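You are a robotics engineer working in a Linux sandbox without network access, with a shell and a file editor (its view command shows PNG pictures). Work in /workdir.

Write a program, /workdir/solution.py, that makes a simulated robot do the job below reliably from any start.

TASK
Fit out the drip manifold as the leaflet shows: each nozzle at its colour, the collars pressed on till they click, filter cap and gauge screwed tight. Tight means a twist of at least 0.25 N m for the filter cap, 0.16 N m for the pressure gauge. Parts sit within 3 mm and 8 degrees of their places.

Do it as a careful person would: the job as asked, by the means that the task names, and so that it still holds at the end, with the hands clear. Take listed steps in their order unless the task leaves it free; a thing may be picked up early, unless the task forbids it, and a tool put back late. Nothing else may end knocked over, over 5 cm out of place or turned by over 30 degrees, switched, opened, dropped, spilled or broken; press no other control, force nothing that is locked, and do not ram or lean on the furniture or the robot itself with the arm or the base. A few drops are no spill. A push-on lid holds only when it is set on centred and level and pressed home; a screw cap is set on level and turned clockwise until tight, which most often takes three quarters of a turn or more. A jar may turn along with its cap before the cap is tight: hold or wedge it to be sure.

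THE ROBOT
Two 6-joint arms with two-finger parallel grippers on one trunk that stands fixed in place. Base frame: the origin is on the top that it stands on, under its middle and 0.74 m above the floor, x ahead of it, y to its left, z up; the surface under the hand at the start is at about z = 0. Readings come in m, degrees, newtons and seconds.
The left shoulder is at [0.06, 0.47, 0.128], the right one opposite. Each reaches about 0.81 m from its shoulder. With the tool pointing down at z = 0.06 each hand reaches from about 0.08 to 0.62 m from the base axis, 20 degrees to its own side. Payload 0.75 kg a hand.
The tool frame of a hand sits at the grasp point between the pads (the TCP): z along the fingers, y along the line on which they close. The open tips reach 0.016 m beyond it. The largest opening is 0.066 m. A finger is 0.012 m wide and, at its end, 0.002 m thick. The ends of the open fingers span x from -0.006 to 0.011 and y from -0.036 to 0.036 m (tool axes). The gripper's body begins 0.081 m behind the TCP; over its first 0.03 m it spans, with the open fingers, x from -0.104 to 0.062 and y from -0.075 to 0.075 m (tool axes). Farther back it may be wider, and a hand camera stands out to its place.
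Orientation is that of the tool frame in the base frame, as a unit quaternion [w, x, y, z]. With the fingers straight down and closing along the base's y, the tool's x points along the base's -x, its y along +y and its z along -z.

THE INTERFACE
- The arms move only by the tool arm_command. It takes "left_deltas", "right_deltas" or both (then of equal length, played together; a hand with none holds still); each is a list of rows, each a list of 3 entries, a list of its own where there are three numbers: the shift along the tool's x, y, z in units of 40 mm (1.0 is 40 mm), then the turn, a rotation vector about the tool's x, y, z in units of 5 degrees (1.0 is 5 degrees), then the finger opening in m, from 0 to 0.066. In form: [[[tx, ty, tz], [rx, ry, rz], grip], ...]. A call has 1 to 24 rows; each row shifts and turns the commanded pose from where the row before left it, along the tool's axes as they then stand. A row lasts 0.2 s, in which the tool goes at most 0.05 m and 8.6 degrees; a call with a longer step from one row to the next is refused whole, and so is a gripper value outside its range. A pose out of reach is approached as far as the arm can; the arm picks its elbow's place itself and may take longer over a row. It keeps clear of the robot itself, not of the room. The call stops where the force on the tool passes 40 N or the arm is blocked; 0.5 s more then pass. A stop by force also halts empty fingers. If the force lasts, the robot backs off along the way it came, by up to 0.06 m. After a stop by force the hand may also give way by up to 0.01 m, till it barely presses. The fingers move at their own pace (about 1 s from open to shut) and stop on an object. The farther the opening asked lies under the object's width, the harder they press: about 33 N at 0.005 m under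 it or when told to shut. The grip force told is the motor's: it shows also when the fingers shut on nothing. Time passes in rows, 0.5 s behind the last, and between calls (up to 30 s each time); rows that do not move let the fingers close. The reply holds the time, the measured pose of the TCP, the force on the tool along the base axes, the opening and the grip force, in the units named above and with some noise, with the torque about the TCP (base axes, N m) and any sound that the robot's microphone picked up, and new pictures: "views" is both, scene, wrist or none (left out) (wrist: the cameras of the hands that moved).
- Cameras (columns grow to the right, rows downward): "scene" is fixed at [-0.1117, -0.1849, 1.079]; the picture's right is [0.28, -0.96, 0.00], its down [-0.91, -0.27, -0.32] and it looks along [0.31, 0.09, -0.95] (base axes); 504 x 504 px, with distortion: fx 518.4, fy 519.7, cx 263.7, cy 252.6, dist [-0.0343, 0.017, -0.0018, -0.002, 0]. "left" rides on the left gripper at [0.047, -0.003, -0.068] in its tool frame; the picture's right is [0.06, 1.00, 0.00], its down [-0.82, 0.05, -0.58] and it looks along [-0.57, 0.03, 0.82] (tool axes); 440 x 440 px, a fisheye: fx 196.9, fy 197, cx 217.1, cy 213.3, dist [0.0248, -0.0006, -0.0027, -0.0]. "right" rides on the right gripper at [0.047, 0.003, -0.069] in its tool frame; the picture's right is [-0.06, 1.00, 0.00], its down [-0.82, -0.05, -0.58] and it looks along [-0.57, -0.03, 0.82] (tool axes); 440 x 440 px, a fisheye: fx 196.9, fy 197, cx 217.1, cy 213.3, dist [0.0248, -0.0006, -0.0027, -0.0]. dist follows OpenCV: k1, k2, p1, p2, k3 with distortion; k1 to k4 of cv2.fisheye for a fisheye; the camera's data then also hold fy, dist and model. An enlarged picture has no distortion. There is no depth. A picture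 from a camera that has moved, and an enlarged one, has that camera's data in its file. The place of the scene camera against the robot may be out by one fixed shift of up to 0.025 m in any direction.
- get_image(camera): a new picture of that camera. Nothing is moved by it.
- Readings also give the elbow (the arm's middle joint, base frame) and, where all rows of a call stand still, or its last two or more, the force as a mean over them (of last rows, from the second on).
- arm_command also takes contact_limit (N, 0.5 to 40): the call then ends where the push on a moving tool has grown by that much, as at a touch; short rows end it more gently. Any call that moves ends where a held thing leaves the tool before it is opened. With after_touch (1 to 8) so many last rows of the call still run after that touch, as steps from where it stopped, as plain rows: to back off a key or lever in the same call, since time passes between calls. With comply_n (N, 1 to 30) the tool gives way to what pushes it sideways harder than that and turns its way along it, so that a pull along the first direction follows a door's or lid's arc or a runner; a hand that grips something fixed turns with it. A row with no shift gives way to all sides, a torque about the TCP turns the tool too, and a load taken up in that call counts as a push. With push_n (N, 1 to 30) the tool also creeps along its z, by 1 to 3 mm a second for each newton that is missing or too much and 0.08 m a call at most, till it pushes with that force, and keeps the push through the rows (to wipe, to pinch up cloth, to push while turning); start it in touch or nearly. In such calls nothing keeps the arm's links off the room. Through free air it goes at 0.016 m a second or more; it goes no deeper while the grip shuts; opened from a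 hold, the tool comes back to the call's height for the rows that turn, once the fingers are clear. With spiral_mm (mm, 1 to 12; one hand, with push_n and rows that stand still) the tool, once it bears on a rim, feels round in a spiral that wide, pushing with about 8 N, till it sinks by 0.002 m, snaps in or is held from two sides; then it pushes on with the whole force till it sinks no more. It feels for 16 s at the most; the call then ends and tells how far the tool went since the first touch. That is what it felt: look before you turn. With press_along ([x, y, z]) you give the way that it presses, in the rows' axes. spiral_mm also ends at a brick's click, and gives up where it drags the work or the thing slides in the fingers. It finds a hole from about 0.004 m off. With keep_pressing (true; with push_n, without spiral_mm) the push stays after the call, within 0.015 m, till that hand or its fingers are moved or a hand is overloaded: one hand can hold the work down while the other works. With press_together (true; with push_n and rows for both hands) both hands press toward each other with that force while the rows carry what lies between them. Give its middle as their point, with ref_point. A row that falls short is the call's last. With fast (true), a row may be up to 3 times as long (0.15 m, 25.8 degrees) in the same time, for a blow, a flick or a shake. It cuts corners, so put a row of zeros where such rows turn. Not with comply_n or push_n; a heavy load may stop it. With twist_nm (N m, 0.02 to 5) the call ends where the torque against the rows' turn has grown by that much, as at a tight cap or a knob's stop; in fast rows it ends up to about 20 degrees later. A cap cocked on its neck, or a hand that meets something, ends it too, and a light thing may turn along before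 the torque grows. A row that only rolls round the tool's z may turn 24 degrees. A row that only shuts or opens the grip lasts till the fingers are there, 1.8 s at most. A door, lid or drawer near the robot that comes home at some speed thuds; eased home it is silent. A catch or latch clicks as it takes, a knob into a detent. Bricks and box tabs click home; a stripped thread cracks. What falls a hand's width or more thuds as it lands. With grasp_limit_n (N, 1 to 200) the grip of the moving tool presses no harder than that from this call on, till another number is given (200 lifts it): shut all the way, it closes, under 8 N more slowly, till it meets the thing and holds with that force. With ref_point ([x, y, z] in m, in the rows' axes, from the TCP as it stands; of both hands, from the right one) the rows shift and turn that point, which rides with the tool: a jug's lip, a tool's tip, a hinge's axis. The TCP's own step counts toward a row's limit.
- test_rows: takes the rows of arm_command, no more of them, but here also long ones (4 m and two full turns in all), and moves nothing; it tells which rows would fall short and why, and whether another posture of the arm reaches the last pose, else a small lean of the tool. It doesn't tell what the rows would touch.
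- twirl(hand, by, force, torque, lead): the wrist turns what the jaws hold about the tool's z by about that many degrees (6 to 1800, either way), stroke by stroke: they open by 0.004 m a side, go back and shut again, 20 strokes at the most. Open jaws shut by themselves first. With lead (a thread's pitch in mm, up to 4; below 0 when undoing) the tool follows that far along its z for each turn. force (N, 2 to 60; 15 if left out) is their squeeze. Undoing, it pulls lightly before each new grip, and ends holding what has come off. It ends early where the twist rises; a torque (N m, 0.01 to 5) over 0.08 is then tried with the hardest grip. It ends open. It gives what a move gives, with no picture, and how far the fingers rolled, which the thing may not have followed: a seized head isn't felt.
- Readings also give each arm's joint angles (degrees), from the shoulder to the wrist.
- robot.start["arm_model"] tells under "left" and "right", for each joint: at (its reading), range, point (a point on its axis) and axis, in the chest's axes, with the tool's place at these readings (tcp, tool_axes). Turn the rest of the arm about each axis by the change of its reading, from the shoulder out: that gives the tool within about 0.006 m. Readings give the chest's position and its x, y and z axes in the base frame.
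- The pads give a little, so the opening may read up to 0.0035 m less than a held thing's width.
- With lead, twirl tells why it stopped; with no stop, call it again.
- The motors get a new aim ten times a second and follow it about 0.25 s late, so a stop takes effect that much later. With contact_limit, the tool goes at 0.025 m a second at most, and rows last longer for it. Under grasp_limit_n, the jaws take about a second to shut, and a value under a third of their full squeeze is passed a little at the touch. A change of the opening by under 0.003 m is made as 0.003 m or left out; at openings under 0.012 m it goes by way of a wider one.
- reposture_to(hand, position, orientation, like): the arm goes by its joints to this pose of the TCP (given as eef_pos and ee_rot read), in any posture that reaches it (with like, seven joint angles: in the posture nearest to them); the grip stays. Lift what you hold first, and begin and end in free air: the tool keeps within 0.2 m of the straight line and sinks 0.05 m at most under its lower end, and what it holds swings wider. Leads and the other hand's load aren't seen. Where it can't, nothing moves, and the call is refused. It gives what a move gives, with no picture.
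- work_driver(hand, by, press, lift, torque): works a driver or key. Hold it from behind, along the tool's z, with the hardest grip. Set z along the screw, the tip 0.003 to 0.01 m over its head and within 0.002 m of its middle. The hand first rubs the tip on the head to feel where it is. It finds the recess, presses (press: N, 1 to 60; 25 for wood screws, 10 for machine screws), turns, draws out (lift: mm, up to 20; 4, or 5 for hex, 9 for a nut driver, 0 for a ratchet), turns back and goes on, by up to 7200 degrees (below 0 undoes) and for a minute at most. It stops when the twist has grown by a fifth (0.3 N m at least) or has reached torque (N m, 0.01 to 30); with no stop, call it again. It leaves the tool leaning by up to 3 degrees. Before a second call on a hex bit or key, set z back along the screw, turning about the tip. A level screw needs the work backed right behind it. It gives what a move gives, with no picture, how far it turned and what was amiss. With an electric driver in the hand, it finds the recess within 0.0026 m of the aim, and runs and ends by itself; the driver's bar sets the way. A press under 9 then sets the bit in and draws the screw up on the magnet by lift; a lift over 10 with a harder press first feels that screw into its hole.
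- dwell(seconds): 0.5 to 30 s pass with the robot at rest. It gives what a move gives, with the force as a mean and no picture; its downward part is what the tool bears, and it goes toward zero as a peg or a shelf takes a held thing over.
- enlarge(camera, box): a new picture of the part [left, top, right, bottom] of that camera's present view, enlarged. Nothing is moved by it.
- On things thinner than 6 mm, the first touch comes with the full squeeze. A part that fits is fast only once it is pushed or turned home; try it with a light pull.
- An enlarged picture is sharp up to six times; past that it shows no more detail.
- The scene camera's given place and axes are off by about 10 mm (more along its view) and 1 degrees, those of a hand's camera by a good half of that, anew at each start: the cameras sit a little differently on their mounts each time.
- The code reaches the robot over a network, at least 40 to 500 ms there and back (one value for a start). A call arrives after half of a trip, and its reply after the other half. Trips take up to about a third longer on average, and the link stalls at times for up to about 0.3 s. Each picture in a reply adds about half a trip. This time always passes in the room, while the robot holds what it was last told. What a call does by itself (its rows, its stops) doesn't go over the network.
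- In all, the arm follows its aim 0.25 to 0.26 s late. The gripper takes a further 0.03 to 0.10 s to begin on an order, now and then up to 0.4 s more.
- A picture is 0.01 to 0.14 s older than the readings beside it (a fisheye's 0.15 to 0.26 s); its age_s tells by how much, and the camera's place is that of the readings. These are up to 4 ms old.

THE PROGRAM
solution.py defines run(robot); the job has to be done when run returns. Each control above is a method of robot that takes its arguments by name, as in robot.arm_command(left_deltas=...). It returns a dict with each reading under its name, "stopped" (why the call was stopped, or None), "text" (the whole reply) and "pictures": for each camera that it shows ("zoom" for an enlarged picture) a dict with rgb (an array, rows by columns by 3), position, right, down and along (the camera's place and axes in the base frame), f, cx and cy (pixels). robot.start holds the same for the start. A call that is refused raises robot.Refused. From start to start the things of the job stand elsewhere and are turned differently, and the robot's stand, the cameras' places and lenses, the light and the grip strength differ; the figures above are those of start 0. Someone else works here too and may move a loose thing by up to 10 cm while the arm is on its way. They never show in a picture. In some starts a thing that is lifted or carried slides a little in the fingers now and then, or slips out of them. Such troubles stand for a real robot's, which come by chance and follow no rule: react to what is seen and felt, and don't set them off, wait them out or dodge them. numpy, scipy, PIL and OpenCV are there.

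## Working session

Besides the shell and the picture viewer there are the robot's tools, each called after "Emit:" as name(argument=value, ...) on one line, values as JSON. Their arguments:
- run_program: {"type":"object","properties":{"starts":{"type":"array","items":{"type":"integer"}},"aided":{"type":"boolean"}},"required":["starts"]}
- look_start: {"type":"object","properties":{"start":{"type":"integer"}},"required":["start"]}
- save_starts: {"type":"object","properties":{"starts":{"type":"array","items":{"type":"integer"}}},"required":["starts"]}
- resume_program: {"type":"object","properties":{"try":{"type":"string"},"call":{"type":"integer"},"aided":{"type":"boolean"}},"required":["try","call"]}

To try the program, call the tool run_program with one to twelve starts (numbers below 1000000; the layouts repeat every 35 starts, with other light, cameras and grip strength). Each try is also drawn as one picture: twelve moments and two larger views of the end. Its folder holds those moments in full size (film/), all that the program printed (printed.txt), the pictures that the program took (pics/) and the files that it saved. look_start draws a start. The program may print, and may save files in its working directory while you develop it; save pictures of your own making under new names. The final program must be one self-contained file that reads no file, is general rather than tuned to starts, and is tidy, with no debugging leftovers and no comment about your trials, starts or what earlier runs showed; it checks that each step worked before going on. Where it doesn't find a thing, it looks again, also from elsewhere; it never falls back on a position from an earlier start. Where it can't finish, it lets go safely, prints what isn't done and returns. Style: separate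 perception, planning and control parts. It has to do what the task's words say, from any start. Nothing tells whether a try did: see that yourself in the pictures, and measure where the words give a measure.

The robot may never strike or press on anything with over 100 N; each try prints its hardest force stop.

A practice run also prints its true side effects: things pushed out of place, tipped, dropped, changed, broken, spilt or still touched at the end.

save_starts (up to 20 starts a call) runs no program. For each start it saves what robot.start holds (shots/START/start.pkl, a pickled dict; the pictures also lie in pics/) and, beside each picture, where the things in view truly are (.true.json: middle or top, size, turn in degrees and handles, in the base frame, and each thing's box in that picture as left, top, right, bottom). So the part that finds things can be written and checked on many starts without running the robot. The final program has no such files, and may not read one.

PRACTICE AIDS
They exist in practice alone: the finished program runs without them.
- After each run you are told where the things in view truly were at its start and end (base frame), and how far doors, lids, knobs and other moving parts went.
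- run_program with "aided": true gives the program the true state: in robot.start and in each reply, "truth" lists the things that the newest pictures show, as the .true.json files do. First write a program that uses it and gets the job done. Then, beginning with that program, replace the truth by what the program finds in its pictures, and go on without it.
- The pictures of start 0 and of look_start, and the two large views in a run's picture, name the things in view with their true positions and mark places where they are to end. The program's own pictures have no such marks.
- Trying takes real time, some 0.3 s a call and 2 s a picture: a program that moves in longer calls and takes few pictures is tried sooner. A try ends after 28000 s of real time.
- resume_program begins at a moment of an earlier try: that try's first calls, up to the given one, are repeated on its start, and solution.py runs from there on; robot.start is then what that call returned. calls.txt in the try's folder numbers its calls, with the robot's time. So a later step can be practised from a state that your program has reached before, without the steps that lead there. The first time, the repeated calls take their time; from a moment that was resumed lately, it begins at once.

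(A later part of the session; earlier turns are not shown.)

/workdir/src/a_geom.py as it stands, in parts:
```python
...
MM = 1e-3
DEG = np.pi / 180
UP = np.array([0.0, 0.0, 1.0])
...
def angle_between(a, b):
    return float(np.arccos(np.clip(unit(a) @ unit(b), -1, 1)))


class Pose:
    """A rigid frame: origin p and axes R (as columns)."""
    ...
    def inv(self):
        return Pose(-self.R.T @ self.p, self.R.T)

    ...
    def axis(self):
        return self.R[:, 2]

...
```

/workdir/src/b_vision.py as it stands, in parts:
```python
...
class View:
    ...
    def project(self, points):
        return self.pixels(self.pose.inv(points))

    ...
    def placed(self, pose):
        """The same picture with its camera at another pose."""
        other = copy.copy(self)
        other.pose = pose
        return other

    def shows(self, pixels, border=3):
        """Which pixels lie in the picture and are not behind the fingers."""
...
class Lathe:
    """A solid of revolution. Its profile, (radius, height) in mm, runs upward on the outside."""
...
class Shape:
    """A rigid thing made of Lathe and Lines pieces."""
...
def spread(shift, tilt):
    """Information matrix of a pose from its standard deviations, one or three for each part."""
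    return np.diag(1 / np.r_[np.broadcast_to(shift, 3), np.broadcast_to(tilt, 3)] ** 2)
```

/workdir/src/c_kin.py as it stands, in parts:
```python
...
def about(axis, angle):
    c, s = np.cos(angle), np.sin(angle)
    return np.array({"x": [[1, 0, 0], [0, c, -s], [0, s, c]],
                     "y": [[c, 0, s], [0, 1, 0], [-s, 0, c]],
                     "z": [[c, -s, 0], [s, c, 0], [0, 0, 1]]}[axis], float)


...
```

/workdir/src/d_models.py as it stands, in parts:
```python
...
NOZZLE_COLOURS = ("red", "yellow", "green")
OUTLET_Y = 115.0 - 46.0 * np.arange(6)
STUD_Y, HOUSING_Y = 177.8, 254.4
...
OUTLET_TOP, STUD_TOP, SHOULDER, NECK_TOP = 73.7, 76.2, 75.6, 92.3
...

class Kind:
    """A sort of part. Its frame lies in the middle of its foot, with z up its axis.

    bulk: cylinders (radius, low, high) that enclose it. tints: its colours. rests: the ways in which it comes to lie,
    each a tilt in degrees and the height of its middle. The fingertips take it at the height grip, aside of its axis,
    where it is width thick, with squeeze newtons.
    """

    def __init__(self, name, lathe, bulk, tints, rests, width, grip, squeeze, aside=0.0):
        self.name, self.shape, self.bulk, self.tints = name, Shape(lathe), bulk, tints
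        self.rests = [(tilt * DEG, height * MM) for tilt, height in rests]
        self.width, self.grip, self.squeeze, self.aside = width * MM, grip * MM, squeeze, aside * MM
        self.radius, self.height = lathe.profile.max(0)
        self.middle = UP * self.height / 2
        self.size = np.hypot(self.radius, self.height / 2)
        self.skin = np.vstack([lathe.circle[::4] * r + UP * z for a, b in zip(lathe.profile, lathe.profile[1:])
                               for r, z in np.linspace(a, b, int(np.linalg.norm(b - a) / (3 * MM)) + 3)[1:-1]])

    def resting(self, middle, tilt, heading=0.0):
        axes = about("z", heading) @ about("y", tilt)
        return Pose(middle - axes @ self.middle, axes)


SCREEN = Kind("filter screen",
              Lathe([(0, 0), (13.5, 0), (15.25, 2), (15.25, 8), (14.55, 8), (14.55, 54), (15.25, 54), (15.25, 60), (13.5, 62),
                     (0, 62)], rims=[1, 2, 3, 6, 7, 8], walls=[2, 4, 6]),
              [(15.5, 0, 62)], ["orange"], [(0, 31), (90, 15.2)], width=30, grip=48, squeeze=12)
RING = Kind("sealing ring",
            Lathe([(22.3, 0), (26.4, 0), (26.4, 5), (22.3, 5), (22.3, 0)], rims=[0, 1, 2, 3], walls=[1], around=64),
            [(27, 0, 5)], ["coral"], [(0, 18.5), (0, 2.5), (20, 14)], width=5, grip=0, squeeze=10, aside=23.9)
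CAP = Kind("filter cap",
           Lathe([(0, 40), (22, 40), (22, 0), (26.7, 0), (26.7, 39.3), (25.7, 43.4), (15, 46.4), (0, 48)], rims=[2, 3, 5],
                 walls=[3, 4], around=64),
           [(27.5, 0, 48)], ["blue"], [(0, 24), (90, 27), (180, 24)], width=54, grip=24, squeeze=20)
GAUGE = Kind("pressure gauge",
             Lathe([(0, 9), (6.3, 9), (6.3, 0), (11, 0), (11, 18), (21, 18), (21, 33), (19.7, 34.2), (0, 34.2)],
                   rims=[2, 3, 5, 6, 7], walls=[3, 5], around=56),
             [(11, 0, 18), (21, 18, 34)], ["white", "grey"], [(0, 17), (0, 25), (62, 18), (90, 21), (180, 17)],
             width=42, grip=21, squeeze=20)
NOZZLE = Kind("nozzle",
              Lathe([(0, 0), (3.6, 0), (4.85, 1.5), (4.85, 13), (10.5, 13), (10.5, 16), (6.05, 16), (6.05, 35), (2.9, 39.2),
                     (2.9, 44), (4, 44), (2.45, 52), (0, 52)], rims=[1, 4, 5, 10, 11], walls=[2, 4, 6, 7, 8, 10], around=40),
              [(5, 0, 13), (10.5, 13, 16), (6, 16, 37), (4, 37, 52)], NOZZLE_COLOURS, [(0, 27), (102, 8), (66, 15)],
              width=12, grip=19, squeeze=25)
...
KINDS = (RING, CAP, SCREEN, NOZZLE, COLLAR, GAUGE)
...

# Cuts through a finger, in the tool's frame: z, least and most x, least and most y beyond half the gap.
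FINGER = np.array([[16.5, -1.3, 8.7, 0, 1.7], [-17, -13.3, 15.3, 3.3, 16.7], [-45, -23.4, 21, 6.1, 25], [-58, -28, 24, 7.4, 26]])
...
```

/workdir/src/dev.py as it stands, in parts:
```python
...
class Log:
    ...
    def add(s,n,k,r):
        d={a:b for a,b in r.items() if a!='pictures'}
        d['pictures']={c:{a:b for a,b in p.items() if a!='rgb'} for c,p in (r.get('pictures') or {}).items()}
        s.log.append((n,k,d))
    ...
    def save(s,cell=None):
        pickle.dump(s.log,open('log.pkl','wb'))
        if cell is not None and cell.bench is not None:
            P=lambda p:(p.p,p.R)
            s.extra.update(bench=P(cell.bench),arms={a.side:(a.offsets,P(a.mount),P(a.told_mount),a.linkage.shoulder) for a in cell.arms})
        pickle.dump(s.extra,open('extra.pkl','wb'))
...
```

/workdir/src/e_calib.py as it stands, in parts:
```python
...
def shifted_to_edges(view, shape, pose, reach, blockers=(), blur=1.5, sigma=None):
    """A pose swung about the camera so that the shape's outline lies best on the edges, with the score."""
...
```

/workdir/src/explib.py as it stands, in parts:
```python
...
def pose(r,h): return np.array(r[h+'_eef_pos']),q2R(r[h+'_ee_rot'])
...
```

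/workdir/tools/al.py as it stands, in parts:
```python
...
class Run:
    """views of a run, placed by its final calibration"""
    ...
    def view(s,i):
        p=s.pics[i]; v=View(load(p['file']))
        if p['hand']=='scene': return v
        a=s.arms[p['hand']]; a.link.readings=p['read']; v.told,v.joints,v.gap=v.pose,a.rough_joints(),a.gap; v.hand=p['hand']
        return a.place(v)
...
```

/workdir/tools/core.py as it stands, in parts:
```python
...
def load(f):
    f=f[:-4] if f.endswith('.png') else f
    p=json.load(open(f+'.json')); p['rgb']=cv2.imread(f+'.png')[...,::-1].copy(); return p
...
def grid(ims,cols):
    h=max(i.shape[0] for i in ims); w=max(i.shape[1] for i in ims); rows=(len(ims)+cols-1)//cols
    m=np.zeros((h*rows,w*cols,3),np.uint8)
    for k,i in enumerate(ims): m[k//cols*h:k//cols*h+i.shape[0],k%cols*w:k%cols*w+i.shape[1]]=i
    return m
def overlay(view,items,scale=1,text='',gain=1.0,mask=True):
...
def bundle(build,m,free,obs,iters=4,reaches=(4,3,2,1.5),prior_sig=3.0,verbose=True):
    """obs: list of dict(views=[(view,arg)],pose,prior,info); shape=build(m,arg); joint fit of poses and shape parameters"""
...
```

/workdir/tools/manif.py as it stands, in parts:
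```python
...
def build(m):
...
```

```bash
cd /workdir/tools && cat > q9.py <<'E'
exec(open('al.py').read())
KN={k.name:k for k in KINDS}; obs={}
for s in (1,7,14,16):
    R=Run(f'021_start{s}'); off=R.bench.p-([.312,-.091,0] if s!=16 else R.bench.p)
    for call,t in R.extra['close']:
        k=KN.get(t['name'],NOZZLE if t['name'].endswith('nozzle') else None)
        if k is None or t['tilt']>3: continue
        v=R.view([i for i,p in enumerate(R.pics) if p['call']==call][0]); X=np.array(t['centre'])+off
        if v.shows(v.project(k.skin+X-k.middle)).mean()<.8: continue
        P=Pose(X-k.middle); P=shifted_to_edges(v,k.shape,P,40,blur=2.5)[0]; ray=P(k.middle)-v.pose.p; P=Pose(P.p+ray*(X[2]-P(k.middle)[2])/ray[2])
        v0=v.placed(v.pose); obs.setdefault(k,[]).append((v,P))
pickle.dump({k.name:[(v,P) for v,P in o] for k,o in obs.items()},open('close2.pkl','wb'))
E
python q9.py; cat > q10.py <<'E'
exec(open('al.py').read())
obs=pickle.load(open('close2.pkl','rb'))
def mk(name):
    out=[]
    for v,P in obs[name]:
        Rm=np.kron(np.eye(2),v.pose.R); out.append(dict(views=[(v,0)],pose=v.pose.inv@P,prior=v.pose.inv@P,info=Rm.T@spread([.02,.02,.0005],.3*DEG)@Rm))
    return out
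def go(name,build,m,reaches=(10,8,6,4,3,2,1.5)):
    o=mk(name); m=bundle(build,m,list(m),o,reaches=reaches); print('   ',[round(x['sup'],2) for x in o]); return [cv2.resize(overlay(x['views'][0][0],[(build(m,0),x['pose'])],2,gain=1)[170:710,170:710],(380,380),interpolation=cv2.INTER_AREA) for x in o]
a=go('sealing ring',lambda m,_:Shape(Lathe([(m['ri'],0),(m['ro'],0),(m['ro'],m['h']),(m['rt'],m['h']),(m['ri'],0)],rims=[0,1,2,3],walls=[1],around=64)),dict(ri=21.5,ro=27,h=5,rt=21.6))
b=go('lock collar',lambda m,_:Shape(Lathe([(11.5,0),(m['r'],0),(m['r'],m['h']),(m['ri'],m['h']),(m['ri'],m['l']),(11.5,m['l']),(11.5,0)],rims=[0,1,2,3],walls=[1])),dict(r=15,h=16,ri=6.4,l=13.2))
c=go('filter cap',lambda m,_:Shape(Lathe([(0,40),(22,40),(22,0),(m['r'],0),(m['r'],m['h']),(m['r2'],m['h2']),(15,46.4),(0,48)],rims=[2,3,5],walls=[3,4],around=64)),dict(r=27,h=39.3,r2=25.7,h2=43.4))
d=go('filter screen',lambda m,_:Shape(Lathe([(0,0),(13.5,0),(m['r'],2),(m['r'],m['a']),(m['m'],m['a']),(m['m'],m['b']),(m['r'],m['b']),(m['r'],m['c']),(m['t'],m['h']),(0,m['h'])],rims=[1,2,3,6,7,8],walls=[2,4,6])),dict(r=15.4,m=14.6,a=8,b=54,c=60,t=13.5,h=62))
save('../v/a.png',grid(a+c[:2]+b[:2],4))
E
python q10.py
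```

```text
ri=21.75(0.08) ro=27.02(0.05) h=3.50(0.39) rt=21.40(0.05)
    [np.float64(0.99), np.float64(0.79), np.float64(0.91), np.float64(0.82)]
r=14.96(0.01) h=15.94(0.10) ri=6.45(0.01) l=13.20(3.00)
    [np.float64(0.87), np.float64(0.67), np.float64(0.83), np.float64(0.83), np.float64(0.82), np.float64(0.81), np.float64(0.92), np.float64(0.88), np.float64(0.85), np.float64(0.87), np.float64(0.87), np.float64(0.91), np.float64(0.86), np.float64(0.86), np.float64(0.82), np.float64(0.9), np.float64(0.84), np.float64(0.93), np.float64(0.75), np.float64(0.89), np.float64(0.81), np.float64(0.87), np.float64(0.88), np.float64(0.93)]
r=27.01(0.08) h=38.98(0.81) r2=26.02(0.08) h2=43.01(0.57)
    [np.float64(0.89), np.float64(0.88)]
r=15.44(0.03) m=14.85(0.04) a=9.78(0.22) b=53.68(0.30) c=59.54(0.30) t=13.94(0.04) h=62.11(0.30)
    [np.float64(0.77), np.float64(0.76), np.float64(0.82), np.float64(0.82)]
```

View /workdir/v/a.png

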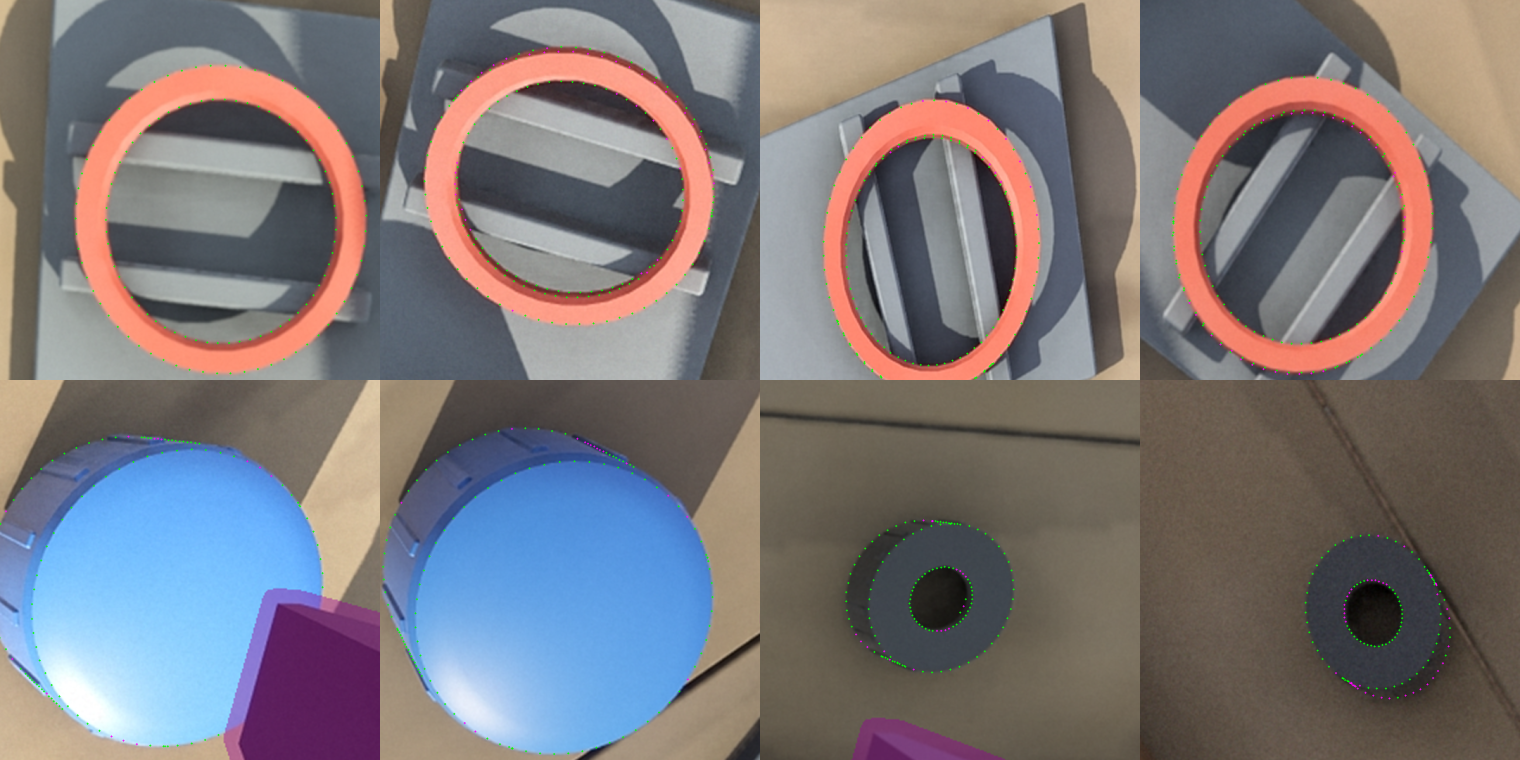

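```bash
cd /workdir && python - <<'E'
import pickle,glob
seen=set()
for f in sorted(glob.glob('runs/*/log.pkl')):
    for n,k,d in pickle.load(open(f,'rb')):
        for key in d:
            if key not in seen: seen.add(key); print(key,end=' | ')
        if d.get('stopped') and str(d['stopped'])[:25] not in seen: seen.add(str(d['stopped'])[:25]); print('\nSTOP',repr(d['stopped'])[:300])
        if 'heard' in d.get('text',''): print('\n',[l for l in d['text'].split('\n') if 'heard' in l],d.get('heard'))
E
python - <<'E'
s=open('/workdir/src/d_models.py').read()
a=s.index('class Kind:'); b=s.index('# Cuts through a finger')
s=s[:a]+'''class Kind:
    """A sort of part. Its frame lies in the middle of its foot, with z up its axis.

    bulk: cylinders (radius, low, high) that enclose it. tints: its colours, which cover at least the share tinted of
    it. rests: the ways in which it comes to lie, each a tilt in degrees and the height of its middle. The fingertips
    take it aside of its axis, where it is width thick, with squeeze newtons; grips are the heights for that when they
    come from its end and from its side.
    """

    def __init__(self, name, lathe, bulk, tints, tinted, rests, width, grips, squeeze, aside=0.0):
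        self.name, self.shape, self.bulk, self.tints, self.tinted = name, Shape(lathe), bulk, tints, tinted
        self.rests = [(tilt * DEG, height * MM) for tilt, height in rests]
        self.width, self.grips, self.squeeze, self.aside = width * MM, np.array(grips) * MM, squeeze, aside * MM
        self.radius, self.height = lathe.profile.max(0)
        self.middle = UP * self.height / 2
        self.size = np.hypot(self.radius, self.height / 2)
        self.skin = np.vstack([lathe.circle[::4] * r + UP * z for a, b in zip(lathe.profile, lathe.profile[1:])
                               for r, z in np.linspace(a, b, int(np.linalg.norm(b - a) / (3 * MM)) + 3)[1:-1]])

    def resting(self, middle, tilt, heading=0.0):
        axes = about("z", heading) @ about("y", tilt)
        return Pose(middle - axes @ self.middle, axes)


SCREEN = Kind("filter screen",
              Lathe([(0, 0), (13.95, 0), (15.45, 2.4), (15.45, 9), (14.85, 9), (14.85, 53.6), (15.45, 53.6), (15.45, 59.5),
                     (13.95, 62), (0, 62)], rims=[1, 2, 3, 6, 7, 8], walls=[2, 4, 6]),
              bulk=[(15.5, 0, 62)], tints=["orange"], tinted=0.08, rests=[(0, 31), (90, 15.4)],
              width=30.5, grips=(48, 50), squeeze=15)
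RING = Kind("sealing ring",
            Lathe([(22.6, 0), (27, 0), (27, 5), (21.4, 5), (21.4, 1.5), (22.6, 0)], rims=[1, 2, 3, 4], walls=[1], around=64),
            bulk=[(27, 0, 5)], tints=["coral"], tinted=0.5, rests=[(0, 18.5), (0, 2.5), (20, 14)],
            width=5.6, grips=(1, 1), squeeze=10, aside=24.2)
CAP = Kind("filter cap",
           Lathe([(0, 40), (22, 40), (22, 0), (27, 0), (27, 39.3), (26, 43.4), (15, 46.4), (0, 48)], rims=[2, 3, 5],
                 walls=[3, 4], around=64),
           bulk=[(27.5, 0, 48)], tints=["blue"], tinted=0.3, rests=[(0, 24), (90, 27), (180, 24)],
           width=54, grips=(24, 22), squeeze=20)
GAUGE = Kind("pressure gauge",
             Lathe([(0, 9), (6.3, 9), (6.3, 0), (11, 0), (11, 18), (21, 18), (21, 33), (19.7, 34.2), (0, 34.2)],
                   rims=[2, 3, 5, 6, 7], walls=[3, 5], around=56),
             bulk=[(11, 0, 18), (21, 18, 34)], tints=["white", "grey"], tinted=0.4,
             rests=[(0, 17), (0, 25), (62, 18), (90, 21), (180, 17)], width=42, grips=(21, 26), squeeze=20)
NOZZLE = Kind("nozzle",
              Lathe([(0, 0), (3.6, 0), (4.85, 1.5), (4.85, 13), (10.5, 13), (10.5, 16), (6.05, 16), (6.05, 35), (2.9, 39.2),
                     (2.9, 44), (4, 44), (2.45, 52), (0, 52)], rims=[1, 4, 5, 10, 11], walls=[2, 4, 6, 7, 8, 10], around=40),
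              bulk=[(5, 0, 13), (10.5, 13, 16), (6, 16, 37), (4, 37, 52)], tints=NOZZLE_COLOURS, tinted=0.5,
              rests=[(0, 27), (102, 8), (66, 15)], width=12, grips=(19, 26), squeeze=25)
COLLAR = Kind("lock collar",
              Lathe([(11.5, 0), (14.97, 0), (14.97, 16), (6.45, 16), (6.45, 13.2), (11.5, 13.2), (11.5, 0)],
                    rims=[0, 1, 2, 3], walls=[1]),
              bulk=[(15, 0, 16)], tints=["grey"], tinted=0.5, rests=[(0, 8), (180, 8), (90, 15)],
              width=30, grips=(5, 8.5), squeeze=25)
KINDS = (RING, CAP, SCREEN, NOZZLE, COLLAR, GAUGE)


class Thing:
    """One part, and where it was last seen. Only nozzles have a colour."""

    def __init__(self, kind, pose, colour=None):
        self.kind, self.pose, self.colour = kind, pose, colour

    @property
    def middle(self):
        return self.pose(self.kind.middle)

    @property
    def tilt(self):
        return angle_between(self.pose.axis, UP)


class Seat:
    """The place of one part on the manifold. Its heights are those of the part's foot.

    gates: where the part has to be well centred on its way down. landing: where it is to come to rest, before it is
    pressed or turned on to home. twist: the torque, in N m, that makes a screwed part tight.
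    """

    def __init__(self, kind, y, gates, landing, home, colour=None, twist=None):
        self.kind, self.y, self.colour, self.twist = kind, y, colour, twist
        self.gates, self.landing, self.home = np.array(gates) * MM, landing * MM, home * MM
        self.name = f"{colour or ''} {kind.name}".strip()
        if y in OUTLET_Y:
            self.name += f" at outlet {list(OUTLET_Y).index(y) + 1}"

    def pose(self, bench, height):
        return bench @ Pose([0, self.y * MM, height])


def leaflet_steps(colours):
    """The steps of the leaflet in their order; within a step the order is free."""
    return [[Seat(SCREEN, HOUSING_Y, [NECK_TOP], 54, 54)],
            [Seat(RING, HOUSING_Y, [116], 106.5, SHOULDER)],
            [Seat(CAP, HOUSING_Y, [116, NECK_TOP], 89.3, 80.5, twist=0.25)],
            [Seat(GAUGE, STUD_Y, [STUD_TOP], 70.6, 66.1, twist=0.16)],
            [Seat(NOZZLE, y, [OUTLET_TOP], 60.7, 60.7, colour) for y, colour in zip(OUTLET_Y, colours)],
            [Seat(COLLAR, y, [113, 98], 66.5, 64.8) for y in OUTLET_Y]]


'''+s[b:]
open('/workdir/src/d_models.py','w').write(s)
E
cd /workdir/tools; python q7.py | tail -6
```

```text
stopped | text | clock | left_eef_pos | left_ee_rot | left_wrist_force | left_wrist_torque | left_finger_gap | left_gripper_force | left_joint angles | left_elbow | right_eef_pos | right_ee_rot | right_wrist_force | right_wrist_torque | right_finger_gap | right_gripper_force | right_joint angles | right_elbow | chest position | chest axes | truth | arm_model | pictures | left_mean force | right_mean force | taken | 1.40 times; it has an f, cx and cy of its own | 1.09 times; it has an f, cx and cy of its own | right joints allow a turn about the tool's z of | 1.14 times; it has an f, cx and cy of its own | 3.15 times; it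 has an f, cx and cy of its own | 2.76 times; it has an f, cx and cy of its own | stops so far | stopped (left hand) | 
STOP 'stopped (left hand): the force on the tool passed its limit at 40 N (the readings are from after the stop); the commanded pose is now the measured one'
the right upper arm leant on something, up to 48 N | hardest press of base, trunk or arm so far | stopped (right hand) | 
STOP 'stopped (right hand): the arm was blocked; the commanded pose is now the measured one'
the right upper arm leant on something, up to 25 N | left joints allow a turn about the tool's z of | 1.77 times; it has an f, cx and cy of its own | 0.52 times; it has an f, cx and cy of its own | 1.69 times; it has an f, cx and cy of its own | 3.11 times; it has an f, cx and cy of its own | 3.66 times; it has an f, cx and cy of its own | 4.00 times; it has an f, cx and cy of its own | 3.40 times; it has an f, cx and cy of its own | 3.98 times; it has an f, cx and cy of its own | 3.91 times; it has an f, cx and cy of its own | 3.38 times; it has an f, cx and cy of its own | 3.49 times; it has an f, cx and cy of its own | 3.85 times; it has an f, cx and cy of its own | 3.94 times; it has an f, cx and cy of its own | 4.37 times; it has an f, cx and cy of its own | 4.64 times; it has an f, cx and cy of its own | 4.29 times; it has an f, cx and cy of its own | 4.70 times; it has an f, cx and cy of its own | 4.65 times; it has an f, cx and cy of its own | 3.32 times; it has an f, cx and cy of its own | 3.69 times; it has an f, cx and cy of its own | 2.98 times; it has an f, cx and cy of its own | 5.25 times; it has an f, cx and cy of its own | 5.63 times; it has an f, cx and cy of its own | 5.69 times; it has an f, cx and cy of its own | 5.15 times; it has an f, cx and cy of its own | 5.61 times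; it has an f, cx and cy of its own | 5.66 times; it has an f, cx and cy of its own | 5.47 times; it has an f, cx and cy of its own | 4.89 times; it has an f, cx and cy of its own | 4.67 times; it has an f, cx and cy of its own | 4.53 times; it has an f, cx and cy of its own | 4.76 times; it has an f, cx and cy of its own | 4.84 times; it has an f, cx and cy of its own | 4.91 times; it has an f, cx and cy of its own | 4.66 times; it has an f, cx and cy of its own | 4.18 times; it has an f, cx and cy of its own | 4.12 times; it has an f, cx and cy of its own | 4.71 times; it has an f, cx and cy of its own | 4.80 times; it has an f, cx and cy of its own | 4.42 times; it has an f, cx and cy of its own | 3.93 times; it has an f, cx and cy of its own | 4.11 times; it has an f, cx and cy of its own | 5.68 times; it has an f, cx and cy of its own | 5.62 times; it has an f, cx and cy of its own | 1.55 times; it has an f, cx and cy of its own | 2.99 times; it has an f, cx and cy of its own | 2.64 times; it has an f, cx and cy of its own | 2.43 times; it has an f, cx and cy of its own | 3.17 times; it has an f, cx and cy of its own | 3.08 times; it has an f, cx and cy of its own | 3.05 times; it has an f, cx and cy of its own | stopped in row 4 (left hand) | 
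STOP 'stopped in row 4 (left hand): the force on the tool passed its limit at 42 N (the readings are from after the stop); the commanded pose is now the measured one'
3.12 times; it has an f, cx and cy of its own | 3.14 times; it has an f, cx and cy of its own | 2.68 times; it has an f, cx and cy of its own | 2.86 times; it has an f, cx and cy of its own | 3.06 times; it has an f, cx and cy of its own | 2.87 times; it has an f, cx and cy of its own | 2.54 times; it has an f, cx and cy of its own | 3.48 times; it has an f, cx and cy of its own | 4.01 times; it has an f, cx and cy of its own | 3.63 times; it has an f, cx and cy of its own | 2.80 times; it has an f, cx and cy of its own | 2.21 times; it has an f, cx and cy of its own | 2.11 times; it has an f, cx and cy of its own | fingers rolled | strokes | 
STOP 'the twist at the wrist rose to the torque asked for'
2.81 times; it has an f, cx and cy of its own | 3.39 times; it has an f, cx and cy of its own | 3.01 times; it has an f, cx and cy of its own | 2.83 times; it has an f, cx and cy of its own | 3.76 times; it has an f, cx and cy of its own | stopped in row 3 (left hand) | 
STOP 'stopped in row 3 (left hand): the torque grew by the amount asked; the commanded pose is now the measured one'
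3.34 times; it has an f, cx and cy of its own | 2.39 times; it has an f, cx and cy of its own | 3.42 times; it has an f, cx and cy of its own | 3.37 times; it has an f, cx and cy of its own | 2.66 times; it has an f, cx and cy of its own | 2.32 times; it has an f, cx and cy of its own | 3.26 times; it has an f, cx and cy of its own | 2.72 times; it has an f, cx and cy of its own | 2.38 times; it has an f, cx and cy of its own | 3.29 times; it has an f, cx and cy of its own | 3.35 times; it has an f, cx and cy of its own | 2.55 times; it has an f, cx and cy of its own | 2.33 times; it has an f, cx and cy of its own | 3.28 times; it has an f, cx and cy of its own | 3.36 times; it has an f, cx and cy of its own | 2.67 times; it has an f, cx and cy of its own | 2.34 times; it has an f, cx and cy of its own | 3.33 times; it has an f, cx and cy of its own | 4.31 times; it has an f, cx and cy of its own | 5.21 times; it has an f, cx and cy of its own | 3.65 times; it has an f, cx and cy of its own | 5.53 times; it has an f, cx and cy of its own | 4.25 times; it has an f, cx and cy of its own | 4.13 times; it has an f, cx and cy of its own | heard | 
 ['heard: snap'] snap
3.77 times; it has an f, cx and cy of its own | 5.09 times; it has an f, cx and cy of its own | 4.32 times; it has an f, cx and cy of its own | 4.04 times; it has an f, cx and cy of its own | 
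 ['heard: snap'] snap
3.78 times; it has an f, cx and cy of its own | 5.27 times; it has an f, cx and cy of its own | 5.35 times; it has an f, cx and cy of its own | 5.90 times; it has an f, cx and cy of its own | 4.96 times; it has an f, cx and cy of its own | 3.89 times; it has an f, cx and cy of its own | 5.55 times; it has an f, cx and cy of its own | 5.51 times; it has an f, cx and cy of its own | 3.51 times; it has an f, cx and cy of its own | 3.09 times; it has an f, cx and cy of its own | 5.76 times; it has an f, cx and cy of its own | 3.04 times; it has an f, cx and cy of its own | 1.25 times; it has an f, cx and cy of its own | 3.95 times; it has an f, cx and cy of its own | 4.07 times; it has an f, cx and cy of its own | 5.82 times; it has an f, cx and cy of its own | 4.34 times; it has an f, cx and cy of its own | 4.19 times; it has an f, cx and cy of its own | 5.83 times; it has an f, cx and cy of its own | 2.74 times; it has an f, cx and cy of its own | 4.50 times; it has an f, cx and cy of its own | 4.38 times; it has an f, cx and cy of its own | 3.20 times; it has an f, cx and cy of its own | 3.02 times; it has an f, cx and cy of its own | 3.58 times; it has an f, cx and cy of its own | 1.37 times; it has an f, cx and cy of its own | 5.81 times; it has an f, cx and cy of its own | 3.87 times; it has an f, cx and cy of its own | 2.73 times; it has an f, cx and cy of its own | 2.78 times; it has an f, cx and cy of its own | 1.15 times; it has an f, cx and cy of its own | 3.07 times; it has an f, cx and cy of its own | 5.28 times; it has an f, cx and cy of its own | 5.80 times; it has an f, cx and cy of its own | 5.06 times; it has an f, cx and cy of its own | 4.22 times; it has an f, cx and cy of its own | 5.49 times; it has an f, cx and cy of its own | 4.88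 times; it has an f, cx and cy of its own | 5.89 times; it has an f, cx and cy of its own | 4.55 times; it has an f, cx and cy of its own | 4.45 times; it has an f, cx and cy of its own | 4.97 times; it has an f, cx and cy of its own | 2.62 times; it has an f, cx and cy of its own | filter screen 0.72/0.19/0 0.74/0.13/-0 0.80/0.18/3 0.79/0.51/-0
sealing ring 0.89/0.73/-1 0.68/0.97/-2 0.91/0.88/0 0.77/0.88/-2
pressure gauge 0.84/0.23/-1/T61:62 0.75/0.75/-0 0.68/0.71/1 0.57/0.72/-7/D8
lock collar 0.87/0.91/0 0.68/0.86/-1 0.83/1.00/-1 0.84/0.95/-1 0.82/0.99/0 0.82/0.86/-1 0.90/0.85/-1 0.88/0.99/-1 0.84/0.96/-1 0.85/0.99/1 0.88/0.97/0 0.91/0.88/-2 0.87/0.94/1 0.85/0.85/-0 0.81/0.91/1 0.90/0.99/-0 0.87/0.99/2 0.89/0.94/-0 0.77/0.90/1 0.88/1.00/-0 0.80/0.98/-0 0.84/0.97/-1 0.86/0.97/-0 0.93/0.99/-1
nozzle 0.81/0.89/0/T102:102 0.83/0.95/-1 0.74/1.00/-0 0.86/0.98/-1/T103:102 0.73/0.96/-3 0.82/0.94/-1 0.85/0.93/-1/T68:68 0.86/0.92/-0 0.87/0.96/-1 0.97/0.99/-2 0.86/0.92/-1 0.55/0.92/-1/D11 0.89/0.98/-0 0.77/0.85/-1/T67:67 0.94/0.94/-2 0.76/0.68/-1/T103:102 0.77/0.96/0 0.84/0.98/0 0.77/0.93/0 0.86/0.92/-1 0.89/0.87/-2 0.85/0.99/1 0.96/0.93/-2 0.88/0.92/-2
filter cap 0.89/0.50/-1 0.88/0.61/0 0.94/0.84/1
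```

```bash
cd /workdir && grep -n "^class \|^def " src/d_models.py && grep -n "inner" src/b_vision.py src/e_parts.py && ls runs | tail -3
```

```text
7:def at(x=0.0, y=0.0, z=0.0):
31:def manifold_shape():
44:def frame_lines(width, depth, z=0.0, spacing=6):
56:def leaflet_shape(height):
61:class Kind:
117:class Thing:
132:class Seat:
150:def leaflet_steps(colours):
164:def finger_points(gap, side, step=6.0):
173:def fingers_shape(gap):
src/b_vision.py:271:def fit_shape(views, shape, start, information, reaches=(8, 5, 3, 2, 1.5), blockers=(), prior=None, inner=99):
src/b_vision.py:274:    Blockers are (shape, pose) pairs that may hide it. Edges within its silhouette count from the reach inner down.
src/b_vision.py:281:            outline = Outline(view, shape, back @ pose, [(other, back @ place) for other, place in blockers], reach > inner)
src/e_parts.py:34:    inner, outer = (cv2.GaussianBlur(mask * seen, (0, 0), s) / (cv2.GaussianBlur(seen, (0, 0), s) + 0.05) for s in (size, 2.2 * size))
src/e_parts.py:35:    response = (inner - outer) * seen
src/e_parts.py:65:        fits.append(fit_shape([view], kind.shape, prior, loose, (10, 7, 5, 3, 2.5, 2), blockers, inner=2.5))
021_start14
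021_start16
021_start7
```

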